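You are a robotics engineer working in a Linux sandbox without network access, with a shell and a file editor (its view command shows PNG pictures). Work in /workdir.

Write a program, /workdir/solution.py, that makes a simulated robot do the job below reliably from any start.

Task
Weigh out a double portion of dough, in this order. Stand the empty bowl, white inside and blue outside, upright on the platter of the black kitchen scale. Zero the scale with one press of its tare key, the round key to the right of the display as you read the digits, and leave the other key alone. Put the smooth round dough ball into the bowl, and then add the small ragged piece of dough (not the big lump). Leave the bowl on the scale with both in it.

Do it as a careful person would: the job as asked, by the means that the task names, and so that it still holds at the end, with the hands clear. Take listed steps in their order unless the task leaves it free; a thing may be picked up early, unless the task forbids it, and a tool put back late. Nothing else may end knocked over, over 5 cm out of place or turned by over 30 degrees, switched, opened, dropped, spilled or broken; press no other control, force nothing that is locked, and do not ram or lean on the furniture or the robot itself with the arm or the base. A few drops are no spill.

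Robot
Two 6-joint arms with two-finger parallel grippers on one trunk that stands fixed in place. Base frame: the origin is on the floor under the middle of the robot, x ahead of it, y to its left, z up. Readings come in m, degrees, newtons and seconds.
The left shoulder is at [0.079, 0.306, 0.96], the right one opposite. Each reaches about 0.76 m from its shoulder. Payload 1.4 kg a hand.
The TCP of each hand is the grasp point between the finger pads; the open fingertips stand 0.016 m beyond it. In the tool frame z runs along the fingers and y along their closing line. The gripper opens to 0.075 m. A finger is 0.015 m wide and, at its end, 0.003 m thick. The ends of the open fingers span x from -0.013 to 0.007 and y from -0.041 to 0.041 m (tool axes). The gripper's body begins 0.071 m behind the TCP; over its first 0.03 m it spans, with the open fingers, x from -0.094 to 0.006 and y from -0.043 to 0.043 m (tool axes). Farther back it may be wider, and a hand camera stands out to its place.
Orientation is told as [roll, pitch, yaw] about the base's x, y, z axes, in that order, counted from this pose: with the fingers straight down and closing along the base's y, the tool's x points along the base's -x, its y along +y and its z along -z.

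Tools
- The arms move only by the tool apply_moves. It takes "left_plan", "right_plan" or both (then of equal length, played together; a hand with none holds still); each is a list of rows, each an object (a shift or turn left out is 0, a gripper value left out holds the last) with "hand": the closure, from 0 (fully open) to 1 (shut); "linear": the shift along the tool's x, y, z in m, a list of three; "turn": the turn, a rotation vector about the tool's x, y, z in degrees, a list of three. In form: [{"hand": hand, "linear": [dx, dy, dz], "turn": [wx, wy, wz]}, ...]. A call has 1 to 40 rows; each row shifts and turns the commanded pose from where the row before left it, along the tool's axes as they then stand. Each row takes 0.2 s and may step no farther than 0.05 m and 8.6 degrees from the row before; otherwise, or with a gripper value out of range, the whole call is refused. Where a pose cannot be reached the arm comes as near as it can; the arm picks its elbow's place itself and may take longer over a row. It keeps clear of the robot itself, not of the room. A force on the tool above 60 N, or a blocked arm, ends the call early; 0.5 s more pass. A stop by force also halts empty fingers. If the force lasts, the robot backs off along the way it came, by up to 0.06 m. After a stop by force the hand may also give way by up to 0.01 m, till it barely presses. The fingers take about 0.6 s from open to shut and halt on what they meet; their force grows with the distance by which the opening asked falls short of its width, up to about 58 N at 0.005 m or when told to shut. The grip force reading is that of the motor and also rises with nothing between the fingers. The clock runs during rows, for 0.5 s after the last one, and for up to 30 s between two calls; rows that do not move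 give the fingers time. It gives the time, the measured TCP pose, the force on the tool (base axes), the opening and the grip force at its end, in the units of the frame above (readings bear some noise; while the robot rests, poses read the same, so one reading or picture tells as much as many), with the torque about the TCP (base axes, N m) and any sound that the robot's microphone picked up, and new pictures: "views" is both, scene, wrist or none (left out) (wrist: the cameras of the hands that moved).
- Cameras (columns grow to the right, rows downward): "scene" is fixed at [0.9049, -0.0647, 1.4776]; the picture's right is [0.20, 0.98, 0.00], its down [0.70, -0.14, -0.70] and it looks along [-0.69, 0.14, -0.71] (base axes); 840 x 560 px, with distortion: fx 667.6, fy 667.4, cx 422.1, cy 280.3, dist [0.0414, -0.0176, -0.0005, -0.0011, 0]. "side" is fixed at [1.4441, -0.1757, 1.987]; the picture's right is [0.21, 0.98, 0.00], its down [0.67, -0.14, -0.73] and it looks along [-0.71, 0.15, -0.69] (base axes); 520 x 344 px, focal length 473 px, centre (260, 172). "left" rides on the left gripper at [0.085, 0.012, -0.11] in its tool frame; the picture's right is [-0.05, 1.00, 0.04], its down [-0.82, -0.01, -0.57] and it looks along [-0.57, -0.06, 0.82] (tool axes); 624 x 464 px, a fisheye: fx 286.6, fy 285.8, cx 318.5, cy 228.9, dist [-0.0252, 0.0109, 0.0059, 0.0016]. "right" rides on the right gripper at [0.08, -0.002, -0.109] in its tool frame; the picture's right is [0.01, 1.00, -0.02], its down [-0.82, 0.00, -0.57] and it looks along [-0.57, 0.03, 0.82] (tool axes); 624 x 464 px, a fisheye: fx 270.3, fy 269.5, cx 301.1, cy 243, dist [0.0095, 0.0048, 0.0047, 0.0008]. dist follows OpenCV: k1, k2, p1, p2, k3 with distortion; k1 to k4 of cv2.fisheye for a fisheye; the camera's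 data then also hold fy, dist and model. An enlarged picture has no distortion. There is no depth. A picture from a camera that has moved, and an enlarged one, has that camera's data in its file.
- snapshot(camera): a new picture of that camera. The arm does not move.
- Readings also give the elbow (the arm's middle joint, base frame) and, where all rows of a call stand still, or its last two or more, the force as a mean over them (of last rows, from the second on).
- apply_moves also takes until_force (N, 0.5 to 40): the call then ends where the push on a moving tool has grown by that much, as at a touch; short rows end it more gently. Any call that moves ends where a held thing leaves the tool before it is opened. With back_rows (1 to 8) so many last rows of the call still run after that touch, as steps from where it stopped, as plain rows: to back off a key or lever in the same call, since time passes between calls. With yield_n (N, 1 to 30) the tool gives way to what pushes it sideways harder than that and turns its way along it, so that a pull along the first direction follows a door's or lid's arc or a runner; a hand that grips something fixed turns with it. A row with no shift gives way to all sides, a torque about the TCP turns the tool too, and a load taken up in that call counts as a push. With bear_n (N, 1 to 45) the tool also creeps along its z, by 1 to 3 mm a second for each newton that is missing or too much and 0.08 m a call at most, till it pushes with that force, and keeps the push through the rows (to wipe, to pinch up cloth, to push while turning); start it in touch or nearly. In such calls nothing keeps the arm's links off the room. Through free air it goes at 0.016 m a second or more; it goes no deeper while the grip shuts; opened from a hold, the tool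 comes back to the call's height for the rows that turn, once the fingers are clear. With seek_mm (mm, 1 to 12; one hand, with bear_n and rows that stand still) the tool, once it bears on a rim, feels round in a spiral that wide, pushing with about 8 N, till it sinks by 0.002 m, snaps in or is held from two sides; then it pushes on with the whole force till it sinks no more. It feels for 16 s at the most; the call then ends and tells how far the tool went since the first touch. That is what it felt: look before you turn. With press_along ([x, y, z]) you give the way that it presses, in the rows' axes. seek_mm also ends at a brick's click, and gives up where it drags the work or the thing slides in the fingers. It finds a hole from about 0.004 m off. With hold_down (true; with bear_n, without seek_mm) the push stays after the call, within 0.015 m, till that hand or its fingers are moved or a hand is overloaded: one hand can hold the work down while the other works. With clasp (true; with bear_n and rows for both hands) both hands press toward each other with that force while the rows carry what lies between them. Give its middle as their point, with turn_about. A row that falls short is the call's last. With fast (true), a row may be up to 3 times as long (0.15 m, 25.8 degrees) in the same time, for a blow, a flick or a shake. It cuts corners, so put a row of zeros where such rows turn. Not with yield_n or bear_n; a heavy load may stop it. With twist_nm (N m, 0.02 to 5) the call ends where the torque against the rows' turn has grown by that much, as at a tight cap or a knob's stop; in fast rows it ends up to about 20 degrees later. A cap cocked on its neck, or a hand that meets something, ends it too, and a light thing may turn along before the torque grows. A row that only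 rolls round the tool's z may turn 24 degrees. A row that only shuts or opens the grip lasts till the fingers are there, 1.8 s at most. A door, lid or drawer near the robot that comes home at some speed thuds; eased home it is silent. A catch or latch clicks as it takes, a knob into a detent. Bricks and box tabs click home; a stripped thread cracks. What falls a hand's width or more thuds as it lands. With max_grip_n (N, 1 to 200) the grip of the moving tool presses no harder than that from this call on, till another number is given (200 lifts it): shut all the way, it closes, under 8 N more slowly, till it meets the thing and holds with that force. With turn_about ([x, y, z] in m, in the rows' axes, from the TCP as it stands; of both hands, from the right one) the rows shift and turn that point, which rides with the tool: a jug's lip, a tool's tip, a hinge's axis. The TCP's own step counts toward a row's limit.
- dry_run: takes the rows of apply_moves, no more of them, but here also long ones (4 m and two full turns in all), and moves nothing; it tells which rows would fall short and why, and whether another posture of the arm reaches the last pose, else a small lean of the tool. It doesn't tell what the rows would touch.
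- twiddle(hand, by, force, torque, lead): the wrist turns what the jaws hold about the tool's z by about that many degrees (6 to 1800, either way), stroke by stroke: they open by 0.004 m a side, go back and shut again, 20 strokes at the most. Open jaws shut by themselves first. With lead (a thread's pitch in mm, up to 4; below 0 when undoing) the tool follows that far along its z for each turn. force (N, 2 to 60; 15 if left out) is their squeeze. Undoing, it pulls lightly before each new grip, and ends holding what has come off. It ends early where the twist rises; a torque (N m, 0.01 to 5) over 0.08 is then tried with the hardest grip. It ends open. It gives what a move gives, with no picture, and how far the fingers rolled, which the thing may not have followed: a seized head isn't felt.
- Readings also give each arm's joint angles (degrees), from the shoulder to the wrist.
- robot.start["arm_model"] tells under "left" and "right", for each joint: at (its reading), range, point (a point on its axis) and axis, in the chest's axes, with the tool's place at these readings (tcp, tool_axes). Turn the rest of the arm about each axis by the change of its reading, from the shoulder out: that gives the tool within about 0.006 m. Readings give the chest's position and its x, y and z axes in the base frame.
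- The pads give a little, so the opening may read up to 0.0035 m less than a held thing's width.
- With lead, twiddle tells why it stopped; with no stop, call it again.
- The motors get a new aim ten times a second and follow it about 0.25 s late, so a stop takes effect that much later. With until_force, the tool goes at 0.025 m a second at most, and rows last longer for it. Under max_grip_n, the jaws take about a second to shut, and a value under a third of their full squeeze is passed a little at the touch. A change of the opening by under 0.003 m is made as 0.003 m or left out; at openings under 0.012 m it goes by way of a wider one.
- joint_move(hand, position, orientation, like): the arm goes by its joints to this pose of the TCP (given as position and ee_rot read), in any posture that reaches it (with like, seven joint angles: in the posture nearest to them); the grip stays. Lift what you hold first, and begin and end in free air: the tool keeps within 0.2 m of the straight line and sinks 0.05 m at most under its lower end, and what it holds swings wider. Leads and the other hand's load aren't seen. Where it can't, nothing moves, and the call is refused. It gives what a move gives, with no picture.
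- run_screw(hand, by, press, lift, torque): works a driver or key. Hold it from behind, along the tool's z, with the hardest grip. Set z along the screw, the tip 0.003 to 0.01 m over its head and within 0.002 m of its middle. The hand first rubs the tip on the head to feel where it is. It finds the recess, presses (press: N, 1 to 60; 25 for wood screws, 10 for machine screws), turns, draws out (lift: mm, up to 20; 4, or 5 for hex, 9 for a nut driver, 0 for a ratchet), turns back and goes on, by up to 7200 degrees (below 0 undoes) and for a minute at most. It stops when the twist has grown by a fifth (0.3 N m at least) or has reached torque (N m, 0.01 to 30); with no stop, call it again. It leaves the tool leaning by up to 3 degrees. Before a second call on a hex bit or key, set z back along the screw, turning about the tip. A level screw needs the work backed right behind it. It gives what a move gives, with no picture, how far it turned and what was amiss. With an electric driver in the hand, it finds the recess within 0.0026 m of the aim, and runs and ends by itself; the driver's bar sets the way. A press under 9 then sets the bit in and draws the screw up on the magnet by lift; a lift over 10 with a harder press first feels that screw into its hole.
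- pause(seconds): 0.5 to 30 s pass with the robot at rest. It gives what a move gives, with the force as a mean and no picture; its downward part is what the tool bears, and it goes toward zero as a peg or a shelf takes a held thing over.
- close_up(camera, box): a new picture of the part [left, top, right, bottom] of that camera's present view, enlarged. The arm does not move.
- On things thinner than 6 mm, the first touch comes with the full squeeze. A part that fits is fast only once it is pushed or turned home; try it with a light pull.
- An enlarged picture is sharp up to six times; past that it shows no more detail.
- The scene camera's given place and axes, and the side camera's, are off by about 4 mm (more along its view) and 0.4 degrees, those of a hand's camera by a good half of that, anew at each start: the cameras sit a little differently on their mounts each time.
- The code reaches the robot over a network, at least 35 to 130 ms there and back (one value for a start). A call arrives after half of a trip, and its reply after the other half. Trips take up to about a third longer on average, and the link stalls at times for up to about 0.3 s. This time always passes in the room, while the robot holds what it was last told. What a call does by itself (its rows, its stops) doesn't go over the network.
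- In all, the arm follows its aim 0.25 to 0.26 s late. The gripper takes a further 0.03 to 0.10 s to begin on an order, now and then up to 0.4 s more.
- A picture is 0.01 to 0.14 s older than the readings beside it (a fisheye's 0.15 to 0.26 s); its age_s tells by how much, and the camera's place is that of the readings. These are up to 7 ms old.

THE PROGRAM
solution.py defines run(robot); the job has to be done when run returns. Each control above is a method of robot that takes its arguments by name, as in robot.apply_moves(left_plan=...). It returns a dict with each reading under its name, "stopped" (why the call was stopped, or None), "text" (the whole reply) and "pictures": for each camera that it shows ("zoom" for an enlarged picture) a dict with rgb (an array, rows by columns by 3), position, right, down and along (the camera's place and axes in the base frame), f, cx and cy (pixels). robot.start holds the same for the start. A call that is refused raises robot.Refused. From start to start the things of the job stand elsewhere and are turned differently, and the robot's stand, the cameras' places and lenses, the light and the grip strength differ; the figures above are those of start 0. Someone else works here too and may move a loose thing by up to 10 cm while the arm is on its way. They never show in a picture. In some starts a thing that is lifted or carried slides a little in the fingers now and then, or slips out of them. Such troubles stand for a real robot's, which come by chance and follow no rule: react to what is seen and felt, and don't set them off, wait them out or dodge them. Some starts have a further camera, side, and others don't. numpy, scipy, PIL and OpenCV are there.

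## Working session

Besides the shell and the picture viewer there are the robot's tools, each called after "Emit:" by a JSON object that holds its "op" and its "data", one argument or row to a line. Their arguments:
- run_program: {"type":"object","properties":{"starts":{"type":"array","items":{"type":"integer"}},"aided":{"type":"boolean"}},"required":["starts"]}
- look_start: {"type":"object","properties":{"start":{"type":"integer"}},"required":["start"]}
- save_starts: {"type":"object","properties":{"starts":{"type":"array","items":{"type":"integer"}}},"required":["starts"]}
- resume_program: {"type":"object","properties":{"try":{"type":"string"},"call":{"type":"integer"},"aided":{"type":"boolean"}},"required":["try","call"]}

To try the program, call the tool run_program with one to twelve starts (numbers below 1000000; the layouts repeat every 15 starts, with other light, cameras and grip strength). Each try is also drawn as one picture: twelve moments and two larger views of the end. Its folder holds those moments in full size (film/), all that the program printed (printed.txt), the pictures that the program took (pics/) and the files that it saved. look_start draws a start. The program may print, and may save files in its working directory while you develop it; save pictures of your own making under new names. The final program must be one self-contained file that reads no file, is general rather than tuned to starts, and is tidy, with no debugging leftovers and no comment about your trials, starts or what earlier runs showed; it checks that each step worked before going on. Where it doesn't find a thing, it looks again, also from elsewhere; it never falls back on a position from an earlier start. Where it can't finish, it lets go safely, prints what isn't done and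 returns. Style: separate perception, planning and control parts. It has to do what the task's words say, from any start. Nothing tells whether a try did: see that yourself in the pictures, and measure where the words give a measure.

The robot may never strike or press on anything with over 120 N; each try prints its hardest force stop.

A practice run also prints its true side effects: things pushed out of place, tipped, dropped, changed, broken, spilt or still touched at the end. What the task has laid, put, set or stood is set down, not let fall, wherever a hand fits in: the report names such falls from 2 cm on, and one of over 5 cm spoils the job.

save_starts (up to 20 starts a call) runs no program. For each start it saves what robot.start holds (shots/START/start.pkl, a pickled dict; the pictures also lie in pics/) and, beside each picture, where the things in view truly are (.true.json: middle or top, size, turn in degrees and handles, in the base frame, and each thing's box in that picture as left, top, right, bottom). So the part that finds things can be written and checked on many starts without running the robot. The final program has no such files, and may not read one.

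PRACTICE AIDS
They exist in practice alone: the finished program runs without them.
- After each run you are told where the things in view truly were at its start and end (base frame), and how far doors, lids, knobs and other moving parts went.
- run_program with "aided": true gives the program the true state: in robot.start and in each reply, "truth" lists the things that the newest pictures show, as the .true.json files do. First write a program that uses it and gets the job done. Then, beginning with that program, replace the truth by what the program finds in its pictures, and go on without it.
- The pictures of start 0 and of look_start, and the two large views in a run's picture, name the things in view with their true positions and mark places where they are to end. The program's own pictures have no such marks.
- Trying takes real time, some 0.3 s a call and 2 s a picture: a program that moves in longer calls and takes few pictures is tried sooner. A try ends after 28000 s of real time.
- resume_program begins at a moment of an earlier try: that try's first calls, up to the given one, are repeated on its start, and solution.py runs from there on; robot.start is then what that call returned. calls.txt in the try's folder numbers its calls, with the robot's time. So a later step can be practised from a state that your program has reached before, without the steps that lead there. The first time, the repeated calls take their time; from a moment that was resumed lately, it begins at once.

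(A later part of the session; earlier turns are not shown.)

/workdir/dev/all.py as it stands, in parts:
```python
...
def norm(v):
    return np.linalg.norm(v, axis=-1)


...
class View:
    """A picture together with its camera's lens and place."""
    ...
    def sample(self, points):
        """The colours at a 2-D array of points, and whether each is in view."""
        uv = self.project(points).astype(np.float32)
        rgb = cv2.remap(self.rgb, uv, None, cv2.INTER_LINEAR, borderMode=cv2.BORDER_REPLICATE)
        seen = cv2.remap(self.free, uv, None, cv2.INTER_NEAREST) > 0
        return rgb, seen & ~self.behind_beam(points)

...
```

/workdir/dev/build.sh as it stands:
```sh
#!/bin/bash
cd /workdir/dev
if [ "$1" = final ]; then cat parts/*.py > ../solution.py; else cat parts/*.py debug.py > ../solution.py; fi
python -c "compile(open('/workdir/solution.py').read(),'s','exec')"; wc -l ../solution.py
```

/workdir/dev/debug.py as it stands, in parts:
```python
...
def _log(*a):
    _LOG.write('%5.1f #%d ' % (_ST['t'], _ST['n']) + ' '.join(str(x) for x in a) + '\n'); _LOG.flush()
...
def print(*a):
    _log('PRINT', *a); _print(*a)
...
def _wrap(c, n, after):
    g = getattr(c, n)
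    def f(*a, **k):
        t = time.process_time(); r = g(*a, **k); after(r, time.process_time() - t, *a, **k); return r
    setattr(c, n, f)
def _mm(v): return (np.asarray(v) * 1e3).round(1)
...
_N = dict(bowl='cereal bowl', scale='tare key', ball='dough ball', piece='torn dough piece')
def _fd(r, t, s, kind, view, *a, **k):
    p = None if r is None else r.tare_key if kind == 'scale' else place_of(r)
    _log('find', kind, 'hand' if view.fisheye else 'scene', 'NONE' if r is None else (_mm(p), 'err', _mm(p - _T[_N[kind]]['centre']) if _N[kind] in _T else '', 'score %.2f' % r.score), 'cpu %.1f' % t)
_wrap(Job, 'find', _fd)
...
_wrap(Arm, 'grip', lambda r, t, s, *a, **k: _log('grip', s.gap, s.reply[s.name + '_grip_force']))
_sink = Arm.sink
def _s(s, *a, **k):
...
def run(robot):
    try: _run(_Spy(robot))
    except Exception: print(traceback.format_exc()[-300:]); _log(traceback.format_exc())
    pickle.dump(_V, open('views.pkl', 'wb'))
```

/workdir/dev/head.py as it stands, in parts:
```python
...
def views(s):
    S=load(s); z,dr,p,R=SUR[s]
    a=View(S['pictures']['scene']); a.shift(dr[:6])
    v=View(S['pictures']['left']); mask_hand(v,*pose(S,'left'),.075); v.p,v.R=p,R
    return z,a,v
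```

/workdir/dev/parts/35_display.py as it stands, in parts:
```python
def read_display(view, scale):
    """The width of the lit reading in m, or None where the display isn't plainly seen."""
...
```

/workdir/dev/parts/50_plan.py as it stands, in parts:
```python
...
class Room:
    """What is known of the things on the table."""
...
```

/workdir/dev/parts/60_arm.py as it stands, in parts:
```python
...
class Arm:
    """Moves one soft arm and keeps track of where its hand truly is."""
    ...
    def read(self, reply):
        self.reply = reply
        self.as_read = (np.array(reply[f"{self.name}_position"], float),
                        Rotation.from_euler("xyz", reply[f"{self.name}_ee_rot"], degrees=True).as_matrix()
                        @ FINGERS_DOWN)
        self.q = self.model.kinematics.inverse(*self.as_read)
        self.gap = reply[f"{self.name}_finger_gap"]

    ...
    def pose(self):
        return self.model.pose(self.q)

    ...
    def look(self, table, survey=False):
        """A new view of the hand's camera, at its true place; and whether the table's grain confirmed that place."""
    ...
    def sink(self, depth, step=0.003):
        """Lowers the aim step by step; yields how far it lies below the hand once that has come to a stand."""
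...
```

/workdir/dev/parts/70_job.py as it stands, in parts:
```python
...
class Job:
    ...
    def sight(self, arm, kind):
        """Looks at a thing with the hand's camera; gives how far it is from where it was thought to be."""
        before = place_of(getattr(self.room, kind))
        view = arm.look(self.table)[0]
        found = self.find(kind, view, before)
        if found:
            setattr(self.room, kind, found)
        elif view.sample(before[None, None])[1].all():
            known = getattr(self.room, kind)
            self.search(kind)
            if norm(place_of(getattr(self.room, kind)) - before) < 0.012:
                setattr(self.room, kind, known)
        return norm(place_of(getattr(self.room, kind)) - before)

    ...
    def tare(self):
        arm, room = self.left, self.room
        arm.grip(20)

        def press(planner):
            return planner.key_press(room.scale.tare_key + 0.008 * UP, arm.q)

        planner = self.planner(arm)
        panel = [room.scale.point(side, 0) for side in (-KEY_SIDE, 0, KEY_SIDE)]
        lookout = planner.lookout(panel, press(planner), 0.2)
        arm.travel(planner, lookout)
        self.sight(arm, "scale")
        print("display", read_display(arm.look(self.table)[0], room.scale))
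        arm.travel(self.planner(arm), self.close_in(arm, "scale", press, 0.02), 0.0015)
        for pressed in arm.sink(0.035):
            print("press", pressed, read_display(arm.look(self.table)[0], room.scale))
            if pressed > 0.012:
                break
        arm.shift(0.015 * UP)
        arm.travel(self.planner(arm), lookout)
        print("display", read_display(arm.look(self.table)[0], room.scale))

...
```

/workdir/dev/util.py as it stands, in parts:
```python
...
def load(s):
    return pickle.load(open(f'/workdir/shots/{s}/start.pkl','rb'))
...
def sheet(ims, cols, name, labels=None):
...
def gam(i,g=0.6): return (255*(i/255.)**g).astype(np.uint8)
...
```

```bash
cd /workdir; cut -c1-420 runs/011_start10/log.txt
```

```text
  1.2 #1 look 0 left ok area 0.221 jump [ 0.  1. -0.] tcp [271.4  33.6 263.1] cpu 1.1
  1.2 #1 find scale scene (array([293.9,   7.3, 735.5]), 'err', array([-0.1, -5.7, -1.5]), 'score 2.03') cpu 0.5
  1.2 #1 find bowl scene (array([ 357.9, -362.5,  781.5]), 'err', array([-0.1, -6.5, 31.5]), 'score 1.00') cpu 0.1
  1.2 #1 find ball scene (array([261.9, 148.1, 726. ]), 'err', array([-2.1, -5.9, -2. ]), 'score 0.84') cpu 0.6
  1.2 #1 find piece scene (array([361. , 150.1, 722.5]), 'err', array([-2. , -4.9, -1.5]), 'score 1.03') cpu 0.6
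  1.2 #1 plan take the bowl [-33.  32. 117.  29. -21. -21.] tilt 21 clear [ 33.  56. 148. 223.  15. 543. 531.  80. 148.] cpu 0.1
  5.2 #2 plan take the bowl [-33.  32. 117.  29. -21. -21.] tilt 21 clear [ 33.  56. 148. 223.  15. 543. 531.  80. 148.] cpu 0.1
  5.2 #2 plan look [-15.  12. 101.  58.  -3. -15.] tilt 10 clear [206. 184. 148. 259. 137. 544. 528. 262.  75.] cpu 0.0
  5.2 #2 route 1 cpu 0.0
  8.2 #4 arrived [-0.4 -0.1 -3. ] F [-2.8, 2.1, -0.4] gap 0.04
  8.9 #5 look 1 right ok area 0.119 jump [ 2.7 -1.6 -2. ] tcp [ 372.5 -388.2  217.6] cpu 0.9
  8.9 #5 find bowl hand (array([ 358.9, -362.2,  781.5]), 'err', array([ 0.9, -6.2, 31.5]), 'score 1.00') cpu 0.0
  8.9 #5 plan take the bowl [-30.  33. 113.  32. -19. -31.] tilt 21 clear [ 33.  76. 171. 224.  15. 547. 533.  80. 137.] cpu 0.1
  8.9 #5 route 1 cpu 0.0
 11.9 #6 arrived [ 0.3 -0.2 -0.1] F [-3.1, 2.9, 3.0] gap 0.04
 12.7 #7 look 2 right ok area 0.082 jump [4.  1.1 1.8] tcp [ 358.2 -443.5  111.1] cpu 0.9
 12.7 #7 find bowl hand (array([ 359.2, -361.6,  781.5]), 'err', array([ 1.2, -5.6, 31.5]), 'score 1.00') cpu 0.0
 12.7 #7 plan take the bowl [-30.  33. 114.  32. -19. -31.] tilt 21 clear [ 33.  72. 167. 224.  15. 546. 532.  80. 137.] cpu 0.0
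 12.7 #7 route 2 cpu 0.1
 16.4 #8 arrived [0.9 1.1 0.6] F [0.7, -1.1, 2.1] gap 0.04
 18.3 #9    truth moved cereal bowl [0.36, -0.353, 0.752] 3
 18.3 #9 grip 0.0107 40.0
 20.5 #10    truth moved cereal bowl [0.359, -0.356, 0.792] 2
 21.3 #11 look 3 right ok area 0.052 jump [ 0.  -1.6 -1.2] tcp [ 353.6 -433.7   96.7] cpu 0.8
 21.3 #11 held Bowl(rim=array([ 0.3587, -0.3649,  0.8224]), axis=array([0.0003, 0.0228, 0.9997]), radius=np.float64(0.07417882395385561), score=0.0) Bowl(rim=array([ 0.36  , -0.3628,  0.8246]), axis=array([ 0.0027, -0.0287,  0.9996]), radius=np.float64(0.07417882395385561), score=np.float64(1.0)) {'name': 'cereal bowl', 'centre': [0.359, -0.356, 0.792], 'size': [0.15, 0.148, 0.068], 'yaw': -166.0, 'tilt': 2, 'foot_to
 21.3 #11 plan set the bowl down [ 18.  24. 113.  35. -18. -12.] tilt 21 clear [ 53.  95.  91.  31. 197. 185. 136. 129.] cpu 0.0
 21.3 #11 route 1 cpu 0.0
 25.9 #12    truth moved cereal bowl [0.328, -0.105, 0.796] 2
 26.9 #13    truth moved cereal bowl [0.331, -0.104, 0.799] 1
 27.9 #14    truth moved cereal bowl [0.329, -0.104, 0.796] 2
 29.8 #16    truth moved cereal bowl [0.331, -0.103, 0.8] 1
 29.8 #16 arrived [ 2.6 -3.   0. ] F [1.7, 0.3, -4.9] gap 0.0107
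 30.6 #17 look 4 right ok area 0.039 jump [-2.8 -9.1 -2. ] tcp [ 361.6 -173.6  105.2] cpu 0.8
 30.6 #17 held Bowl(rim=array([ 0.3318, -0.1111,  0.8296]), axis=array([-0.0121,  0.0417,  0.9991]), radius=np.float64(0.07417882395385561), score=0.0) Bowl(rim=array([ 0.3315, -0.1079,  0.8322]), axis=array([0.0135, 0.0067, 0.9999]), radius=np.float64(0.07417882395385561), score=np.float64(1.0)) {'name': 'cereal bowl', 'centre': [0.331, -0.103, 0.8], 'size': [0.15, 0.148, 0.068], 'yaw': -135.0, 'tilt': 1, 'foot_top_
 30.6 #17 plan set the bowl down [ 18.  27. 114.  31. -19. -11.] tilt 21 clear [ 36.  87.  94.  14. 192. 179. 119. 142.] cpu 0.0
 30.6 #17 route 1 cpu 0.0
 32.8 #18    truth moved cereal bowl [0.331, -0.095, 0.784] 2
 34.7 #20    truth moved cereal bowl [0.329, -0.095, 0.786] 3
 35.7 #21    truth moved cereal bowl [0.333, -0.094, 0.788] 3
 36.7 #22    truth moved cereal bowl [0.331, -0.094, 0.786] 3
 36.7 #22 arrived [ 1.6 -2.5 -1.1] F [4.2, 0.7, -4.2] gap 0.0102
 37.8 #23    truth moved cereal bowl [0.334, -0.096, 0.783] 2
 37.8 #23 sink 0.0 [ 364.5 -165.8  800.4] [-1.2, -1.2, -1.3]
 38.6 #24 sink 0.0 [ 365.6 -166.1  797.9] [1.0, -0.3, -0.4]
 39.4 #25 sink 0.0 [ 365.  -165.8  796. ] [0.3, -1.1, -0.4]
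 40.1 #26 sink 5.3 [ 365.1 -166.1  795.8] [-1.5, -0.3, 0.7]
 44.1 #29 look 5 right ok area 0.065 jump [-1.3  1.1  0.6] tcp [ 362.6 -168.6  135.7] cpu 0.9
 44.1 #29 find bowl hand (array([ 333.2, -100. ,  809.5]), 'err', array([-0.8, -6. , 31.5]), 'score 0.94') cpu 0.0
 44.1 #29 route 1 cpu 0.0
 47.3 #30 arrived [-0.3 -0.1  0.9] F [1.9, 0.4, -1.5] gap 0.0302
 53.1 #31 grip 0.0 0.1
 53.1 #31 plan press the key [-41.  42. 103.  31.  12. -47.] tilt 14 clear [ 29.  35. 124.   7.  24. 117.  90.  72. 140.] cpu 0.3
 53.1 #31 plan look [-31.  49.  75.  59.   6. -56.] tilt 10 clear [ 82. 151. 153.  60.  63. 165. 113. 129.  69.] cpu 0.0
 53.1 #31 route 1 cpu 0.0
 56.5 #33 arrived [ 3.4  0.4 -1.4] F [-7.5, 3.3, 0.6] gap 0.0
 57.2 #34 look 6 left ok area 0.128 jump [ 1.6 -0.9  0.6] tcp [393.7  36.9  97.6] cpu 0.9
 57.2 #34 find scale hand (array([292.9,   7.6, 735.5]), 'err', array([-1.1, -5.4, -1.5]), 'score 1.33') cpu 0.1
 59.0 #35 look 7 left ok area 0.128 jump [ 0.1 -0.1 -0.1] tcp [393.7  36.8  97.5] cpu 0.9
 59.0 #35 PRINT display 0.050800000000000005
 59.0 #35 plan press the key [-39.  41. 106.  30.  16. -55.] tilt 18 clear [ 29.  41. 130.   7.  28. 111.  72.  66. 144.] cpu 0.4
 59.0 #35 route 1 cpu 0.0
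 64.0 #38 arrived [-1.1  2.2 -0. ] F [1.9, -0.3, -1.0] gap 0.0
 64.7 #39 look 8 left ok area 0.095 jump [-0.5  1.  -0.1] tcp [291.2  14.8  65.7] cpu 0.8
 64.7 #39 find scale hand NONE cpu 0.1
 64.7 #39 plan press the key [-39.  42. 106.  30.  16. -55.] tilt 18 clear [ 29.  41. 129.   7.  28. 111.  72.  66. 144.] cpu 0.3
 64.7 #39 route 1 cpu 0.0
 69.2 #42 arrived [ 0.7  1.1 -0.2] F [-1.8, 1.1, 2.1] gap 0.0
 70.0 #43 sink 0.0 [293.5  13.3 755.1] [1.3, -2.3, -0.2]
 70.8 #44 look 9 left ok area 0.067 jump [0.3 0.3 0.2] tcp [294.6  12.8  41.8] cpu 0.6
 70.8 #44 PRINT press 0.0 None
 72.2 #45 sink 1.1 [294.2  12.8 754.4] [-1.7, 1.2, 1.8]
 73.0 #46 look 10 left ok area 0.066 jump [-0.1  0.   0.1] tcp [294.1  12.8  41. ] cpu 0.7
 73.0 #46 PRINT press 0.0011491146507861538 None
 74.4 #47    key tare key 0.0009
 74.4 #47    TEXT ["left joints allow a turn about the tool's z of: [180.0, -60.0]", 'heard: click']
 74.4 #47 sink 3.3 [294.   12.7 753.5] [-1.5, 1.7, 3.9]
 75.2 #48    key tare key 0.0009
 75.2 #48 look 11 left ok area 0.065 jump [0.1 0.3 0. ] tcp [294.1  13.   40.1] cpu 0.6
 75.2 #48 PRINT press 0.0032622747641520844 None
 76.6 #49    key tare key 0.0015
 76.6 #49 sink 0.0 [294.3  13.  752.4] [-2.8, 2.1, 4.5]
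 77.4 #50    key tare key 0.0015
 77.4 #50 look 12 left ok area 0.064 jump [-0.  -0.2  0.2] tcp [294.3  12.8  39.1] cpu 0.6
 77.4 #50 PRINT press 0.0 None
 78.8 #51    key tare key 0.0015
 78.8 #51 sink 8.0 [293.8  12.4 752.3] [-1.1, 1.1, 7.0]
 79.6 #52    key tare key 0.0015
 79.6 #52 look 13 left ok area 0.065 jump [0.5 0.3 0. ] tcp [294.2  12.6  38.9] cpu 0.6
 79.6 #52 PRINT press 0.008035168055167796 None
 81.0 #53    key tare key 0.0015
 81.0 #53 sink 10.7 [293.8  12.5 752. ] [-1.0, 2.5, 8.5]
 81.8 #54    key tare key 0.0015
 81.8 #54 look 14 left ok area 0.064 jump [0.5 0.2 0.4] tcp [294.2  12.6  38.9] cpu 0.6
 81.8 #54 PRINT press 0.010710427621356877 None
 83.2 #55    key tare key 0.0015
 83.2 #55 sink 13.9 [294.   11.6 752.2] [-1.2, 3.1, 9.5]
 84.0 #56    key tare key 0.0015
 84.0 #56 look 15 left ok area 0.063 jump [ 0.  -0.   0.1] tcp [294.   11.6  38.9] cpu 0.7
 84.0 #56 PRINT press 0.013925617167444115 None
 85.8 #57 route 1 cpu 0.0
 87.6 #58 arrived [-0.7  1.9  1.3] F [-9.1, 4.3, 0.8] gap 0.0
 88.4 #59 look 16 left ok area 0.130 jump [-0.7 -2.2 -0.8] tcp [389.9  37.7  99.9] cpu 0.9
 88.4 #59 PRINT display 0.0296
 88.4 #59 plan take the dough ball [-43.  30. 131.  17.  -2.  30.] tilt 0 clear [  4.  47.  99.  56.  82.  12.  50.  61. 111.] cpu 0.3
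 88.4 #59 plan look [-44.  13. 127.  29.   1.  21.] tilt 10 clear [ 92.  64. 102.  97.  99.  74. 109. 147. 122.] cpu 0.0
 88.4 #59 route 1 cpu 0.0
 93.3 #60 arrived [1.7 0.7 0.5] F [-0.3, -0.3, -0.4] gap 0.0
 95.3 #62 look 17 left ok area 0.067 jump [-1.1  1.2 -1.3] tcp [274.9 112.  107.6] cpu 0.8
 95.3 #62 find ball hand (array([261.6, 148.8, 726. ]), 'err', array([-2.4, -5.2, -2. ]), 'score 0.86') cpu 0.1
 95.3 #62 plan take the dough ball [-43.  30. 131.  17.  -2.  30.] tilt 0 clear [  4.  47.  98.  56.  82.  12.  50.  61. 110.] cpu 0.3
 95.3 #62 route 1 cpu 0.0
 99.3 #64 arrived [-0.5  2.4 -1.2] F [1.1, -2.5, -2.1] gap 0.0462
100.1 #65 look 18 left ok area 0.042 jump [ 0.3 -2.   0.1] tcp [261.4 147.6  49.3] cpu 0.6
100.1 #65 find ball hand NONE cpu 0.2
100.1 #66 find ball scene NONE cpu 0.4
100.1 #66 plan look [  5.  26.  95.  66.   2. -19.] tilt 10 clear [159. 183. 159. 274. 308. 212. 179. 206.  49.] cpu 0.0
100.1 #66 route 2 cpu 0.1
106.2 #67 arrived [0.2 1.6 2.9] F [-4.4, -0.5, -0.3] gap 0.0462
107.0 #68 look 19 left ok area 0.218 jump [ 0.3 -1.5  0.2] tcp [369.  302.5 178.8] cpu 0.9
107.0 #68 find ball hand NONE cpu 0.6
107.0 #68 plan look [-14.  44.  91.  62.  14. -36.] tilt 25 clear [ 88. 158. 218. 113. 151.  95.  65. 114.  59.] cpu 0.0
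107.0 #68 route 1 cpu 0.0
110.5 #69 arrived [ 1.5 -1.8  0.5] F [1.2, 0.7, 0.7] gap 0.0462
111.3 #70 look 20 left ok area 0.181 jump [ 1.8  1.3 -0.2] tcp [357.3 155.3 104.3] cpu 0.9
111.3 #70 find ball hand (array([262.1, 148.4, 726. ]), 'err', array([-1.9, -5.6, -2. ]), 'score 0.87') cpu 0.6
111.3 #70 plan take the dough ball [-43.  30. 131.  17.  -2.  30.] tilt 0 clear [  4.  48.  99.  56.  82.  12.  50.  61. 110.] cpu 0.3
111.3 #70 route 2 cpu 0.1
120.7 #73 arrived [-0.3 -0.6 -1.7] F [-1.1, 1.6, 1.7] gap 0.0462
121.4 #74 look 21 left ok area 0.041 jump [-0.4 -0.3  0.4] tcp [260.9 146.3  49.2] cpu 0.6
121.4 #74 find ball hand NONE cpu 0.2
121.4 #75 find ball scene NONE cpu 0.4
121.4 #75 plan look [  5.  26.  95.  66.   2. -19.] tilt 10 clear [159. 181. 157. 274. 308. 212. 179. 206.  50.] cpu 0.0
121.4 #75 route 2 cpu 0.0
127.5 #76 arrived [-2.6 -1.4  0.7] F [-7.9, -1.1, -0.2] gap 0.0462
128.3 #77 look 22 left ok area 0.219 jump [-1.4 -1.7 -0.3] tcp [364.7 299.7 176. ] cpu 0.8
128.3 #77 find ball hand NONE cpu 0.6
128.3 #77 plan look [-14.  44.  91.  62.  14. -36.] tilt 25 clear [ 87. 158. 217. 113. 152.  95.  65. 114.  60.] cpu 0.0
128.3 #77 route 1 cpu 0.0
131.7 #78 arrived [ 1.  -3.1  1. ] F [0.7, 0.2, 0.1] gap 0.0462
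132.5 #79 look 23 left ok area 0.180 jump [ 1.5  1.6 -0.5] tcp [357.  154.4 104.3] cpu 0.9
132.5 #79 find ball hand (array([262.1, 148.4, 726. ]), 'err', array([-1.9, -5.6, -2. ]), 'score 0.87') cpu 0.6
132.5 #79 plan take the dough ball [-43.  30. 131.  17.  -2.  30.] tilt 0 clear [  4.  48.  98.  56.  82.  12.  50.  61. 110.] cpu 0.3
132.5 #79 route 2 cpu 0.0
140.9 #81 arrived [ 0.1  0.5 -0.2] F [0.2, 0.9, -2.2] gap 0.0462
141.7 #82 look 24 left ok area 0.043 jump [-1.3 -0.4 -0.1] tcp [260.5 147.2  50.2] cpu 0.6
141.7 #82 find ball hand NONE cpu 0.2
141.7 #83 find ball scene NONE cpu 0.5
141.7 #83 plan look [  5.  26.  95.  66.   2. -19.] tilt 10 clear [159. 182. 157. 274. 308. 212. 179. 206.  49.] cpu 0.0
141.7 #83 route 2 cpu 0.1
147.8 #84 arrived [-0.3  0.9  1.2] F [-3.8, -0.5, -1.6] gap 0.0462
148.6 #85 look 25 left ok area 0.219 jump [-0.8 -1.1 -0.1] tcp [367. 302. 177.] cpu 0.8
148.6 #85 find ball hand NONE cpu 0.5
148.6 #85 plan look [-14.  44.  91.  62.  14. -36.] tilt 25 clear [ 88. 158. 218. 113. 152.  96.  66. 114.  59.] cpu 0.0
148.6 #85 route 1 cpu 0.0
152.0 #86 arrived [ 1.3 -2.1  0.3] F [0.8, 0.2, 0.8] gap 0.0462
152.8 #87 look 26 left ok area 0.180 jump [ 1.7  1.3 -0.5] tcp [357.2 155.5 104.2] cpu 0.8
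152.8 #87 find ball hand (array([262.1, 148.4, 726. ]), 'err', array([-1.9, -5.6, -2. ]), 'score 0.87') cpu 0.5
152.8 #87 plan take the dough ball [-43.  30. 131.  17.  -2.  30.] tilt 0 clear [  4.  48.  98.  56.  82.  12.  50.  61. 110.] cpu 0.3
152.8 #87 route 2 cpu 0.0
160.1 #88 arrived [-0.1  0.7 -0.6] F [-0.9, 3.9, 3.4] gap 0.0462
160.8 #89 look 27 left ok area 0.042 jump [-1.  -0.   0.5] tcp [260.3 148.1  50.3] cpu 0.6
160.8 #89 find ball hand NONE cpu 0.2
160.8 #90 find ball scene NONE cpu 0.5
160.8 #90 plan look [  5.  26.  95.  66.   2. -19.] tilt 10 clear [159. 182. 157. 274. 308. 212. 179. 206.  50.] cpu 0.0
160.8 #90 route 2 cpu 0.1
167.0 #91 arrived [ 1.  -0.1  0.5] F [-6.8, -1.1, -2.2] gap 0.0462
167.8 #92 look 28 left ok area 0.218 jump [-0.9 -1.3 -0.3] tcp [368.9 300.8 176.1] cpu 0.8
167.8 #92 find ball hand NONE cpu 0.5
167.8 #92 plan look [-14.  44.  91.  62.  14. -36.] tilt 25 clear [ 87. 158. 217. 113. 152.  96.  65. 114.  59.] cpu 0.0
167.8 #92 route 1 cpu 0.0
172.2 #94 arrived [-1.8 -0.9 -1.5] F [-3.6, -0.4, 1.0] gap 0.0462
173.0 #95 look 29 left ok area 0.179 jump [ 1.1  0.2 -0.4] tcp [354.2 155.3 102.1] cpu 0.8
173.0 #95 find ball hand (array([262.1, 148.4, 726. ]), 'err', array([-1.9, -5.6, -2. ]), 'score 0.87') cpu 0.6
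173.0 #95 plan take the dough ball [-43.  30. 132.  17.  -2.  30.] tilt 0 clear [  4.  48.  98.  56.  82.  12.  50.  61. 110.] cpu 0.2
173.0 #95 route 2 cpu 0.0
180.4 #96 arrived [ 0.1 -0.4 -0.6] F [1.0, 0.6, 2.0] gap 0.0462
181.2 #97 look 30 left ok area 0.042 jump [-0.5  1.   0.3] tcp [261.1 147.7  50.1] cpu 0.6
181.2 #97 find ball hand NONE cpu 0.2
181.2 #98 find ball scene NONE cpu 0.5
181.2 #98 plan look [  5.  26.  95.  66.   2. -19.] tilt 10 clear [159. 181. 156. 274. 308. 212. 179. 207.  50.] cpu 0.0
181.2 #98 route 2 cpu 0.0
187.4 #99 arrived [-3.1 -0.1 -0.2] F [-5.0, -0.9, -1.5] gap 0.0462
188.2 #100 look 31 left ok area 0.218 jump [-1.  -0.8 -0.1] tcp [364.6 301.7 175.6] cpu 0.8
188.2 #100 find ball hand NONE cpu 0.5
188.2 #100 plan look [-14.  44.  91.  62.  14. -36.] tilt 25 clear [ 88. 158. 218. 113. 151.  96.  66. 114.  59.] cpu 0.0
188.2 #100 route 1 cpu 0.0
193.4 #103 arrived [-2.2  0.6 -1.6] F [-2.9, 0.6, -1.5] gap 0.0462
194.2 #104 look 32 left ok area 0.179 jump [ 1.3  1.4 -1.2] tcp [354.4 157.7 102.1] cpu 0.8
194.2 #104 find ball hand (array([262.1, 148.4, 726. ]), 'err', array([-1.9, -5.6, -2. ]), 'score 0.87') cpu 0.6
194.2 #104 plan take the dough ball [-43.  30. 131.  17.  -2.  30.] tilt 0 clear [  4.  48.  99.  56.  82.  12.  50.  61. 110.] cpu 0.2
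194.2 #104 PRINT avel(self.planner(arm), self.close_in(arm, kind, grasp, 0.03), 0.0015)
                                  ~~~~~~~~~~~~~^^^^^^^^^^^^^^^^^^^^^^^^
  File "solution.py", line 1189, in close_in
    raise Trouble(f"the hand didn't get near the {kind}")
<run_path>.Trouble: the hand didn't get near the ball

194.2 #104 Traceback (most recent call last):
  File "solution.py", line 1358, in run
    try: _run(_Spy(robot))
         ~~~~^^^^^^^^^^^^^
  File "solution.py", line 1294, in run
    job.add_dough("ball")
    ~~~~~~~~~~~~~^^^^^^^^
  File "solution.py", line 1269, in add_dough
    arm.travel(self.planner(arm), self.close_in(arm, kind, grasp, 0.03), 0.0015)
                                  ~~~~~~~~~~~~~^^^^^^^^^^^^^^^^^^^^^^^^
  File "solution.py", line 1189, in close_in
    raise Trouble(f"the hand didn't get near the {kind}")
<run_path>.Trouble: the hand didn't get near the ball
```

```bash
cd /workdir/dev; cat >> head.py <<'E'
def rundir(r): return sorted(glob.glob(f'/workdir/runs/*_start{r}'))[-1] if isinstance(r,int) else '/workdir/runs/'+r
def looks(r):
    L=pickle.load(open(rundir(r)+'/views.pkl','rb'))
    for l in L:
        v=View.__new__(View); v.__dict__=l['view']; v.rgb=cv2.imdecode(v.rgb,1).astype(np.float32); v.free=cv2.imdecode(v.free,0); l['view']=v
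        rm=l['room']; l['room']=Room(rm['table_z'],*[c(**rm[k]) if rm[k] else None for k,c in (('scale',Scale),('bowl',Bowl),('ball',Dough),('piece',Dough))])
    return L
E
cat > sv.py <<'E'
from head import *
L=looks(int(sys.argv[1])); I=[int(a) for a in sys.argv[2:]] or range(len(L))
k=.5 if len(I)>6 else .75
sheet([cv2.resize(gam(L[i]['view'].rgb,.8),None,fx=k,fy=k,interpolation=cv2.INTER_AREA) for i in I],5 if len(I)>6 else 3,'a.png',list(I))
E
python sv.py 10 1 2 3 4 5 6 8 9 12 15 16 17 18 19 20
```

```text
(no output)
```

View /workdir/view/a.png

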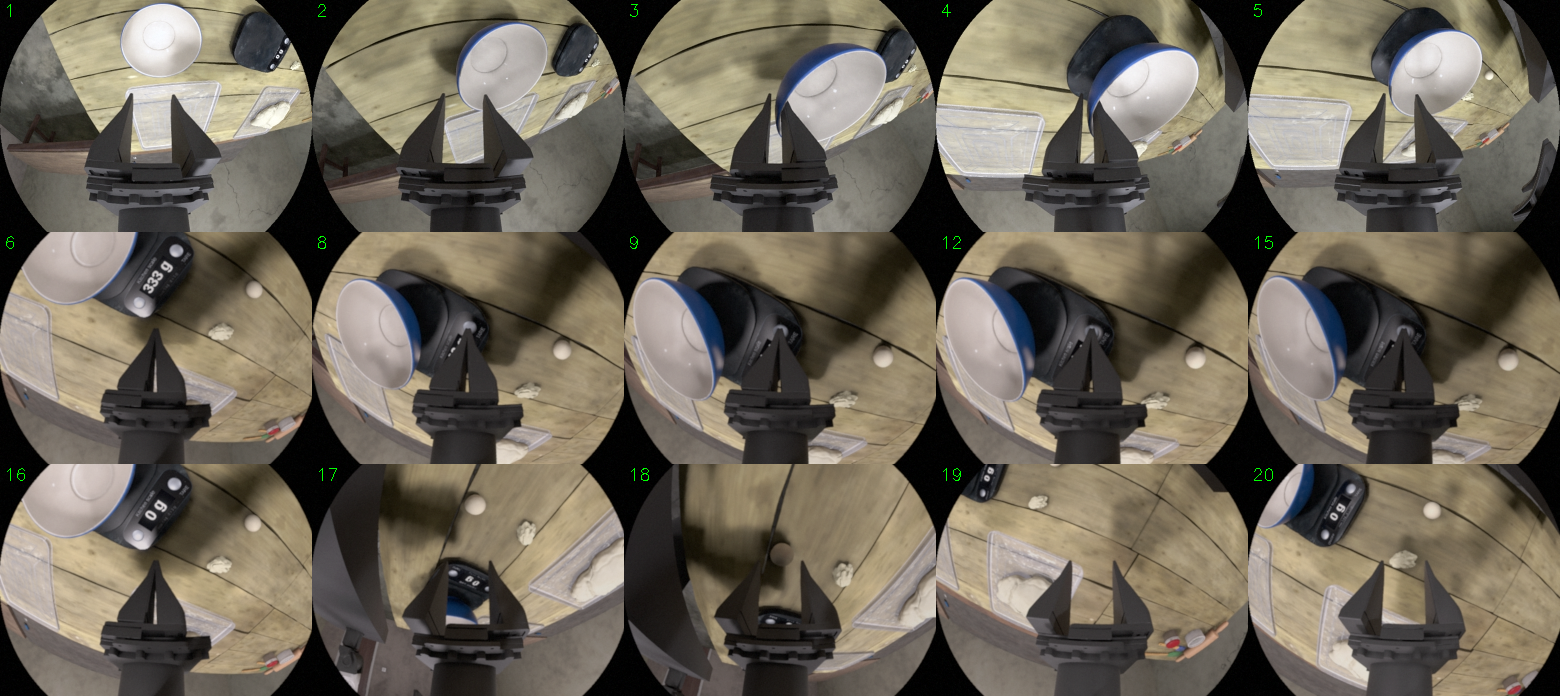

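```bash
cd /workdir/dev; python - <<'E'
s=open('parts/70_job.py').read()
s=s.replace("elif view.sample(before[None, None])[1].all():","elif norm(arm.pose[0] - before) > 0.07 and view.sample(before[None, None])[1].all():")
s=s.replace('''            print("press", pressed, read_display(arm.look(self.table)[0], room.scale))
            if pressed > 0.012:''','''            clicked = clicked or "click" in arm.reply["text"]
            if pressed > (0.005 if clicked else 0.02):''').replace("        for pressed in arm.sink(0.035):\n","        clicked = False\n        for pressed in arm.sink(0.035):\n")
s=s.replace('print("display", read','_log("display", read')
open('parts/70_job.py','w').write(s)
s=open('debug.py').read()
s=s.replace("_sink = Arm.sink","""_F = []
_wrap(Arm, 'play', lambda r, t, s, *a: _F.append((s.name, _ST['t'], s.aim.copy(), s.q.copy(), s.gap)))
_sink = Arm.sink""").replace("    pickle.dump(_V,","    pickle.dump(_F, open('joints.pkl', 'wb')); pickle.dump(_V,")
s=s.replace("(_mm(p), 'err', _mm(p - _T[_N[kind]]['centre']) if _N[kind] in _T else '', 'score %.2f' % r.score)","'%s err %s score %.2f' % (_mm(p), _mm(p - _T[_N[kind]]['centre']) if _N[kind] in _T else '', r.score)")
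s=s.replace("except Exception: print(traceback.format_exc()[-300:])","except Exception as e: print('EXC', repr(e))")
open('debug.py','w').write(s)
E
./build.sh
```

```text
1363 ../solution.py
```

Emit:
{"op": "run_program", "data": {
  "starts": [10,2,3,14,5,21],
  "aided": true
}}

```text
start 10: the program ran to its end; ended at 108 s after 59 calls; force stops 0; side effects: dough ball is still touched; picture: runs/012_start10/film.png
truly, at the start (base frame, m): cereal bowl middle [0.358, -0.356, 0.75], turned -165.0 degrees; scale platter top [0.332, -0.094, 0.744], turned 175.0 degrees; tare key middle [0.294, 0.013, 0.737], slid to -0.0 (shut 0.0, open 0.002); dough ball middle [0.264, 0.154, 0.728]; torn dough piece middle [0.363, 0.155, 0.724]; power key middle [0.388, 0.005, 0.737], slid to -0.0 (shut 0.0, open 0.002); kitchen scale middle [0.334, -0.064, 0.73], turned 175.0 degrees
truly, at the end (base frame, m): cereal bowl middle [0.332, -0.097, 0.778], turned -131.0 degrees; scale platter top [0.332, -0.094, 0.744], turned 175.0 degrees; tare key middle [0.294, 0.013, 0.737], slid to -0.0 (shut 0.0, open 0.002); dough ball middle [0.34, -0.095, 0.775]; torn dough piece middle [0.363, 0.155, 0.724]; kitchen scale middle [0.334, -0.064, 0.73], turned 175.0 degrees; power key middle [0.388, 0.005, 0.737], slid to -0.0 (shut 0.0, open 0.002); ball tray middle [0.669, -0.286, 0.724], turned 96.0 degrees; dough tray middle [0.645, 0.194, 0.724], turned 93.0 degrees; dough lump middle [0.635, 0.225, 0.742]
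truly, parts that move: tare key slides from 0 (shut) to 2 (open) mm: -0 at the start, -0 to 1.5 on the way, -0 at the end; power key slides from 0 (shut) to 2 (open) mm: -0 at the start, -0 to -0 on the way, -0 at the end
EXC Trouble('the left hand lost what it held')

start 2: the program ran to its end; ended at 152 s after 73 calls; force stops 0; side effects: dough ball is still touched; picture: runs/012_start2/film.png
truly, at the start (base frame, m): cereal bowl middle [0.583, -0.106, 0.759], turned 115.0 degrees; scale platter top [0.384, 0.07, 0.753], turned -147.0 degrees; tare key middle [0.288, 0.13, 0.746], slid to -0.0 (shut 0.0, open 0.002); dough ball middle [0.169, 0.208, 0.737]; torn dough piece middle [0.242, 0.276, 0.733]; power key middle [0.366, 0.182, 0.746], slid to -0.0 (shut 0.0, open 0.002); kitchen scale middle [0.367, 0.095, 0.739], turned -147.0 degrees; dough lump middle [0.397, 0.51, 0.751]; dough tray middle [0.425, 0.494, 0.733], turned 136.0 degrees
truly, at the end (base frame, m): cereal bowl middle [0.386, 0.067, 0.787], turned 157.0 degrees; scale platter top [0.384, 0.07, 0.753], turned -147.0 degrees; tare key middle [0.288, 0.13, 0.746], slid to -0.0 (shut 0.0, open 0.002); dough ball middle [0.383, 0.068, 0.783]; torn dough piece middle [0.242, 0.276, 0.733]; kitchen scale middle [0.367, 0.095, 0.739], turned -147.0 degrees; ball tray middle [0.765, 0.154, 0.733], turned 138.0 degrees; dough tray middle [0.425, 0.494, 0.733], turned 136.0 degrees; dough lump middle [0.397, 0.51, 0.751]
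truly, parts that move: tare key slides from 0 (shut) to 2 (open) mm: -0 at the start, -0 to 1.5 on the way, -0 at the end; power key slides from 0 (shut) to 2 (open) mm: -0 at the start, -0 to -0 on the way, -0 at the end
EXC Trouble('the left hand lost what it held')

start 3: the program ran to its end; ended at 63 s after 40 calls; force stops 0; side effects: scale was pushed out of place; picture: runs/012_start3/film.png
truly, at the start (base frame, m): cereal bowl middle [0.556, 0.033, 0.763], turned 46.0 degrees; scale platter top [0.351, 0.244, 0.757], turned -129.0 degrees; tare key middle [0.241, 0.273, 0.75], slid to -0.0 (shut 0.0, open 0.002); dough ball middle [0.142, 0.404, 0.741]; torn dough piece middle [0.222, 0.462, 0.737]; power key middle [0.301, 0.346, 0.75], slid to -0.0 (shut 0.0, open 0.002); kitchen scale middle [0.328, 0.263, 0.743], turned -129.0 degrees; dough lump middle [0.405, 0.675, 0.755]; dough tray middle [0.43, 0.656, 0.737], turned 129.0 degrees
truly, at the end (base frame, m): cereal bowl middle [0.389, 0.253, 0.775], turned 33.0 degrees; scale platter top [0.282, 0.307, 0.757], turned -131.0 degrees; tare key middle [0.173, 0.34, 0.75], slid to -0.0 (shut 0.0, open 0.002); dough ball middle [0.142, 0.404, 0.741]; torn dough piece middle [0.222, 0.462, 0.737]; power key middle [0.235, 0.41, 0.75], slid to -0.0 (shut 0.0, open 0.002); kitchen scale middle [0.259, 0.327, 0.743], turned -131.0 degrees; dough tray middle [0.43, 0.656, 0.737], turned 129.0 degrees; dough lump middle [0.405, 0.675, 0.755]; ball tray middle [0.726, 0.277, 0.737], turned 131.0 degrees
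truly, parts that move: tare key slides from 0 (shut) to 2 (open) mm: -0 at the start, -0 to -0 on the way, -0 at the end; power key slides from 0 (shut) to 2 (open) mm: -0 at the start, -0 to -0 on the way, -0 at the end
EXC Trouble('there is no clear way for the hand')

start 14: the program ran to its end; ended at 88 s after 51 calls; force stops 0; side effects: none; picture: runs/012_start14/film.png
truly, at the start (base frame, m): cereal bowl middle [0.435, -0.041, 0.747], turned -70.0 degrees; scale platter top [0.33, 0.13, 0.74], turned -154.0 degrees; tare key middle [0.243, 0.203, 0.734], slid to -0.0 (shut 0.0, open 0.002); dough ball middle [0.136, 0.281, 0.725]; torn dough piece middle [0.215, 0.342, 0.72]; power key middle [0.328, 0.244, 0.734], slid to -0.0 (shut 0.0, open 0.002); dough lump middle [0.39, 0.561, 0.739]; kitchen scale middle [0.317, 0.157, 0.727], turned -154.0 degrees; dough tray middle [0.416, 0.542, 0.721], turned 130.0 degrees
truly, at the end (base frame, m): cereal bowl middle [0.338, 0.13, 0.774], turned -61.0 degrees; scale platter top [0.332, 0.127, 0.74], turned -153.0 degrees; tare key middle [0.243, 0.198, 0.734], slid to -0.0 (shut 0.0, open 0.002); dough ball middle [0.136, 0.281, 0.725]; torn dough piece middle [0.215, 0.342, 0.72]; power key middle [0.327, 0.241, 0.734], slid to -0.0 (shut 0.0, open 0.002); kitchen scale middle [0.318, 0.154, 0.727], turned -153.0 degrees; dough tray middle [0.416, 0.542, 0.721], turned 130.0 degrees; dough lump middle [0.39, 0.561, 0.739]
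truly, parts that move: tare key slides from 0 (shut) to 2 (open) mm: -0 at the start, -0 to 1.5 on the way, -0 at the end; power key slides from 0 (shut) to 2 (open) mm: -0 at the start, -0 to -0 on the way, -0 at the end
EXC Trouble('there is no room for the hand to take the dough ball')

start 5: the program ran to its end; ended at 124 s after 64 calls; force stops 0; side effects: dough ball is still touched; picture: runs/012_start5/film.png
truly, at the start (base frame, m): cereal bowl middle [0.481, -0.076, 0.758], turned -134.0 degrees; scale platter top [0.375, 0.173, 0.751], turned -129.0 degrees; tare key middle [0.265, 0.201, 0.744], slid to -0.0 (shut 0.0, open 0.002); dough ball middle [0.176, 0.33, 0.736]; torn dough piece middle [0.258, 0.386, 0.731]; power key middle [0.324, 0.275, 0.744], slid to -0.0 (shut 0.0, open 0.002); kitchen scale middle [0.352, 0.192, 0.737], turned -129.0 degrees; dough lump middle [0.445, 0.595, 0.749]
truly, at the end (base frame, m): cereal bowl middle [0.38, 0.173, 0.785], turned -139.0 degrees; scale platter top [0.375, 0.173, 0.751], turned -129.0 degrees; tare key middle [0.265, 0.201, 0.744], slid to -0.0 (shut 0.0, open 0.002); dough ball middle [0.378, 0.177, 0.78]; torn dough piece middle [0.258, 0.386, 0.731]; kitchen scale middle [0.352, 0.192, 0.737], turned -129.0 degrees; power key middle [0.324, 0.275, 0.744], slid to -0.0 (shut 0.0, open 0.002); ball tray middle [0.758, 0.189, 0.732], turned 130.0 degrees; dough tray middle [0.471, 0.575, 0.732], turned 127.0 degrees; dough lump middle [0.445, 0.595, 0.749]
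truly, parts that move: tare key slides from 0 (shut) to 2 (open) mm: -0 at the start, -0 to 1.5 on the way, -0 at the end; power key slides from 0 (shut) to 2 (open) mm: -0 at the start, -0 to -0 on the way, -0 at the end
EXC Trouble('the left hand lost what it held')

start 21: the program ran to its end; ended at 125 s after 62 calls; force stops 0; side effects: none; picture: runs/012_start21/film.png
truly, at the start (base frame, m): cereal bowl middle [0.522, -0.174, 0.752], turned 125.0 degrees; scale platter top [0.351, 0.112, 0.745], turned -130.0 degrees; tare key middle [0.242, 0.143, 0.739], slid to -0.0 (shut 0.0, open 0.002); dough ball middle [0.156, 0.272, 0.73]; torn dough piece middle [0.238, 0.328, 0.725]; power key middle [0.302, 0.215, 0.739], slid to -0.0 (shut 0.0, open 0.002); kitchen scale middle [0.328, 0.132, 0.732], turned -130.0 degrees; dough lump middle [0.425, 0.536, 0.744]; dough tray middle [0.451, 0.516, 0.726], turned 127.0 degrees
truly, at the end (base frame, m): cereal bowl middle [0.352, 0.111, 0.779], turned 155.0 degrees; scale platter top [0.351, 0.112, 0.745], turned -130.0 degrees; tare key middle [0.242, 0.143, 0.739], slid to -0.0 (shut 0.0, open 0.002); dough ball middle [0.156, 0.272, 0.73]; torn dough piece middle [0.238, 0.328, 0.725]; power key middle [0.302, 0.215, 0.739], slid to -0.0 (shut 0.0, open 0.002); kitchen scale middle [0.328, 0.132, 0.732], turned -130.0 degrees; dough lump middle [0.425, 0.536, 0.744]; dough tray middle [0.451, 0.516, 0.726], turned 127.0 degrees
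truly, parts that move: tare key slides from 0 (shut) to 2 (open) mm: -0 at the start, -0 to 1.5 on the way, -0 at the end; power key slides from 0 (shut) to 2 (open) mm: -0 at the start, -0 to -0 on the way, -0 at the end
EXC Refused('it found no way there; nothing moved')
```

```bash
cd /workdir/runs; f(){ sed '/Traceback/,$d' $1/log.txt | grep -v route | cut -c1-${3:-260} | tail -$2; echo; }; f 012_start10 9; f 012_start2 8;  f 012_start21 14 500; grep -n "moved kitchen\|plan set\|grip" 012_start3/log.txt; grep  "moved kitchen\|sink\|arrived\|grip\|plan press" 012_start14/log.txt | cut -c1-150
```

```text
 88.3 #54 find ball hand NONE cpu 0.2
 88.3 #54 plan take the dough ball [-43.  30. 132.  17.  -2.  30.] tilt 0 clear [  4.  49. 100.  56.  84.  12.  50.  61. 109.] cpu 0.3
 91.6 #55 arrived [-0.7 -0.  -1. ] F [0.3, -0.3, 2.1] gap 0.0458
 92.4 #56 look 12 left ok area 0.032 jump [ 0.1 -0.1  0.7] tcp [261.  148.6  20.3] cpu 0.5
 96.0 #57 grip 0.0134 3.4
 96.0 #57 plan reach into the bowl [-53.  62.  56.  60.  -2. -62.] tilt 0 clear [ 46.  53.  30.  24.   7. 208. 103.  65.] cpu 0.0
105.8 #58    truth moved dough ball [0.346, -0.081, 0.834] None
108.4 #59    truth moved dough ball [0.34, -0.095, 0.775] None
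108.4 #59 PRINT EXC Trouble('the left hand lost what it held')

128.8 #67 plan take the dough ball [-22.  31. 139.  31.   7. -27.] tilt 20 clear [ 3. 11. 42. 20. 44. 11. 21. 38. 89.] cpu 0.3
133.1 #69 arrived [-1.3  0.7 -0.3] F [-0.9, 1.3, 1.1] gap 0.0456
133.9 #70 look 14 left NOT REGISTERED area 0.003 jump [0. 0. 0.] tcp [171.2 211.6  19.7] cpu 1.1
138.6 #71 grip 0.0132 2.9
138.6 #71 plan reach into the bowl [-35.  42.  93.  39.  -6. -20.] tilt 10 clear [ 44. 108. 215.  22.   7. 200. 100. 123.] cpu 0.0
148.8 #72    truth moved dough ball [0.394, 0.066, 0.864] None
152.1 #73    truth moved dough ball [0.383, 0.068, 0.783] None
152.1 #73 PRINT EXC Trouble('the left hand lost what it held')

107.3 #55 look 10 left ok area 0.101 jump [ 1.1  0.4 -0.2] tcp [337.2 115.3 125.3] cpu 0.9
107.3 #55 display 0.0296
107.3 #55 plan take the dough ball [  9.  37. 141.  31.   9. -22.] tilt 29 clear [  4.   1.  13.  46. 115.  11.   5.  24.  83.] cpu 0.3
107.3 #55 plan look [  7.  23. 126.  43.   3. -26.] tilt 10 clear [ 63.  75.  89.  68. 100. 116.  50. 110. 114.] cpu 0.0
114.7 #56 arrived [-1.8 -1.5  0.4] F [0.0, -0.1, 3.0] gap 0.0006
116.6 #58 look 11 left ok area 0.087 jump [ 0.8 -0.   0.3] tcp [274.8 299.5  79.2] cpu 0.9
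116.6 #58 find ball hand [153.7 272.3 730. ] err [-2.3  0.3  0. ] score 0.91 cpu 0.1
116.6 #58 plan take the dough ball [  9.  38. 141.  31.   8. -22.] tilt 29 clear [  3.   2.  13.  45. 113.  12.   3.  22.  83.] cpu 0.3
120.8 #59 arrived [-1.1 -0.3 -0.6] F [1.3, -0.9, 1.3] gap 0.0459
121.5 #60 look 12 left ok area 0.037 jump [-1.1 -0.5 -0.7] tcp [179.9 288.   26. ] cpu 0.7
121.5 #60 find ball hand NONE cpu 0.3
121.5 #60 plan take the dough ball [  9.  38. 141.  32.   8. -22.] tilt 29 clear [  3.   1.  14.  45. 113.  12.   3.  22.  84.] cpu 0.3
124.9 #61    TEXT ["left hand out of reach, approached as far as the arm can: row 7 (row 7: the arm would meet the robot's body; short by 0.008 m and 0.0 degrees)", "left joints allow a turn about the tool's z of: [50.0, 0.0]"]
124.9 #61 PRINT EXC Refused('it found no way there; nothing moved')

29: 28.1 #17 grip 0.0112 41.0
33: 31.3 #19 plan set the bowl down [54. 61. 45. 51. -5. 45.] tilt 20 clear [ 53. 100.  98.  31. 203. 186. 138.  48.] cpu 0.0
37: 37.8 #20    truth moved kitchen scale [0.262, 0.324, 0.743] 0
41: 39.2 #21    truth moved kitchen scale [0.26, 0.326, 0.743] 0
48: 43.6 #25 plan set the bowl down [54. 62. 48. 48. -5. 45.] tilt 20 clear [ 36.  91.  96.  14. 198. 180. 121.  55.] cpu 0.0
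  9.6 #4 arrived [-0.1  0.9 -1.4] F [-7.8, -4.1, -1.9] gap 0.0401
 14.4 #7 arrived [-0.1 -0.6 -1.3] F [-0.7, 0.2, 0.4] gap 0.0401
 19.0 #9 arrived [-0.8  1.7  0.6] F [2.8, 0.2, 1.4] gap 0.0401
 21.2 #10 grip 0.0098 45.3
 34.1 #17 arrived [ 5.6 -2.4 -0. ] F [-3.2, -2.2, -4.5] gap 0.0096
 41.6 #23 arrived [ 4.8 -1.1  1.8] F [-2.0, -1.5, -4.3] gap 0.0096
 43.3 #24 sink 0.0 [374.6  70.8 798.3] [1.6, 0.7, -1.9]
 44.1 #25 sink 0.0 [375.   71.4 797.3] [1.0, 0.2, -1.1]
 45.0 #26 sink 0.0 [375.1  71.5 793.4] [-1.4, -1.1, -1.6]
 45.8 #27 sink 2.0 [375.4  72.  793.4] [4.9, 3.3, 0.7]
 46.6 #28 sink 4.4 [375.1  72.3 792.9] [1.8, 1.1, 0.2]
 47.5 #29 sink 7.2 [375.9  73.3 792.7] [0.1, 0.5, 1.1]
 58.4 #34 arrived [-0.4 -0.6  1.2] F [1.9, 1.0, 2.5] gap 0.0298
 64.0 #35 grip 0.0 0.1
 64.0 #35 plan press the key [ -6.  18. 152.  12.  12. -81.] tilt 15 clear [ 30.  38.  99.   8.  25. 103.  59.  71.  56.] cpu 0.4
 69.1 #37 arrived [-1.7  0.8 -1.9] F [0.9, 0.7, 2.6] gap 0.0
 71.8 #39 plan press the key [-10.  15. 152.  13.   8. -85.] tilt 10 clear [ 29.  35.  96.   7.  24. 104.  67.  77.  54.] cpu 0.4
 75.1 #40 arrived [-0.4 -0.8 -0.7] F [1.1, 1.5, 0.0] gap 0.0
 75.9 #41 plan press the key [-10.  15. 153.  13.   8. -85.] tilt 10 clear [ 29.  33.  93.   7.  23. 104.  68.  77.  52.] cpu 0.4
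 79.8 #43 arrived [ 0.2  0.4 -1.1] F [0.8, -0.6, 2.2] gap 0.0
 80.6 #44 sink 0.0 [241.8 203.2 753.7] [-0.5, -0.8, 2.2]
 81.4 #45 sink 0.0 [240.6 203.2 750.2] [-2.6, -0.2, 3.6]
 82.3 #46 sink 0.0 [241.  202.9 748.9] [-1.1, 0.9, 5.2]
 83.1 #47 sink 4.0 [240.8 202.  748.5] [-1.7, 0.7, 9.7]
 84.0 #48 sink 6.9 [240.7 199.6 748.4] [-0.9, 2.2, 12.3]
 87.0 #50 arrived [-1.6 -1.2 -0.1] F [-3.9, -2.3, -1.4] gap 0.0
```

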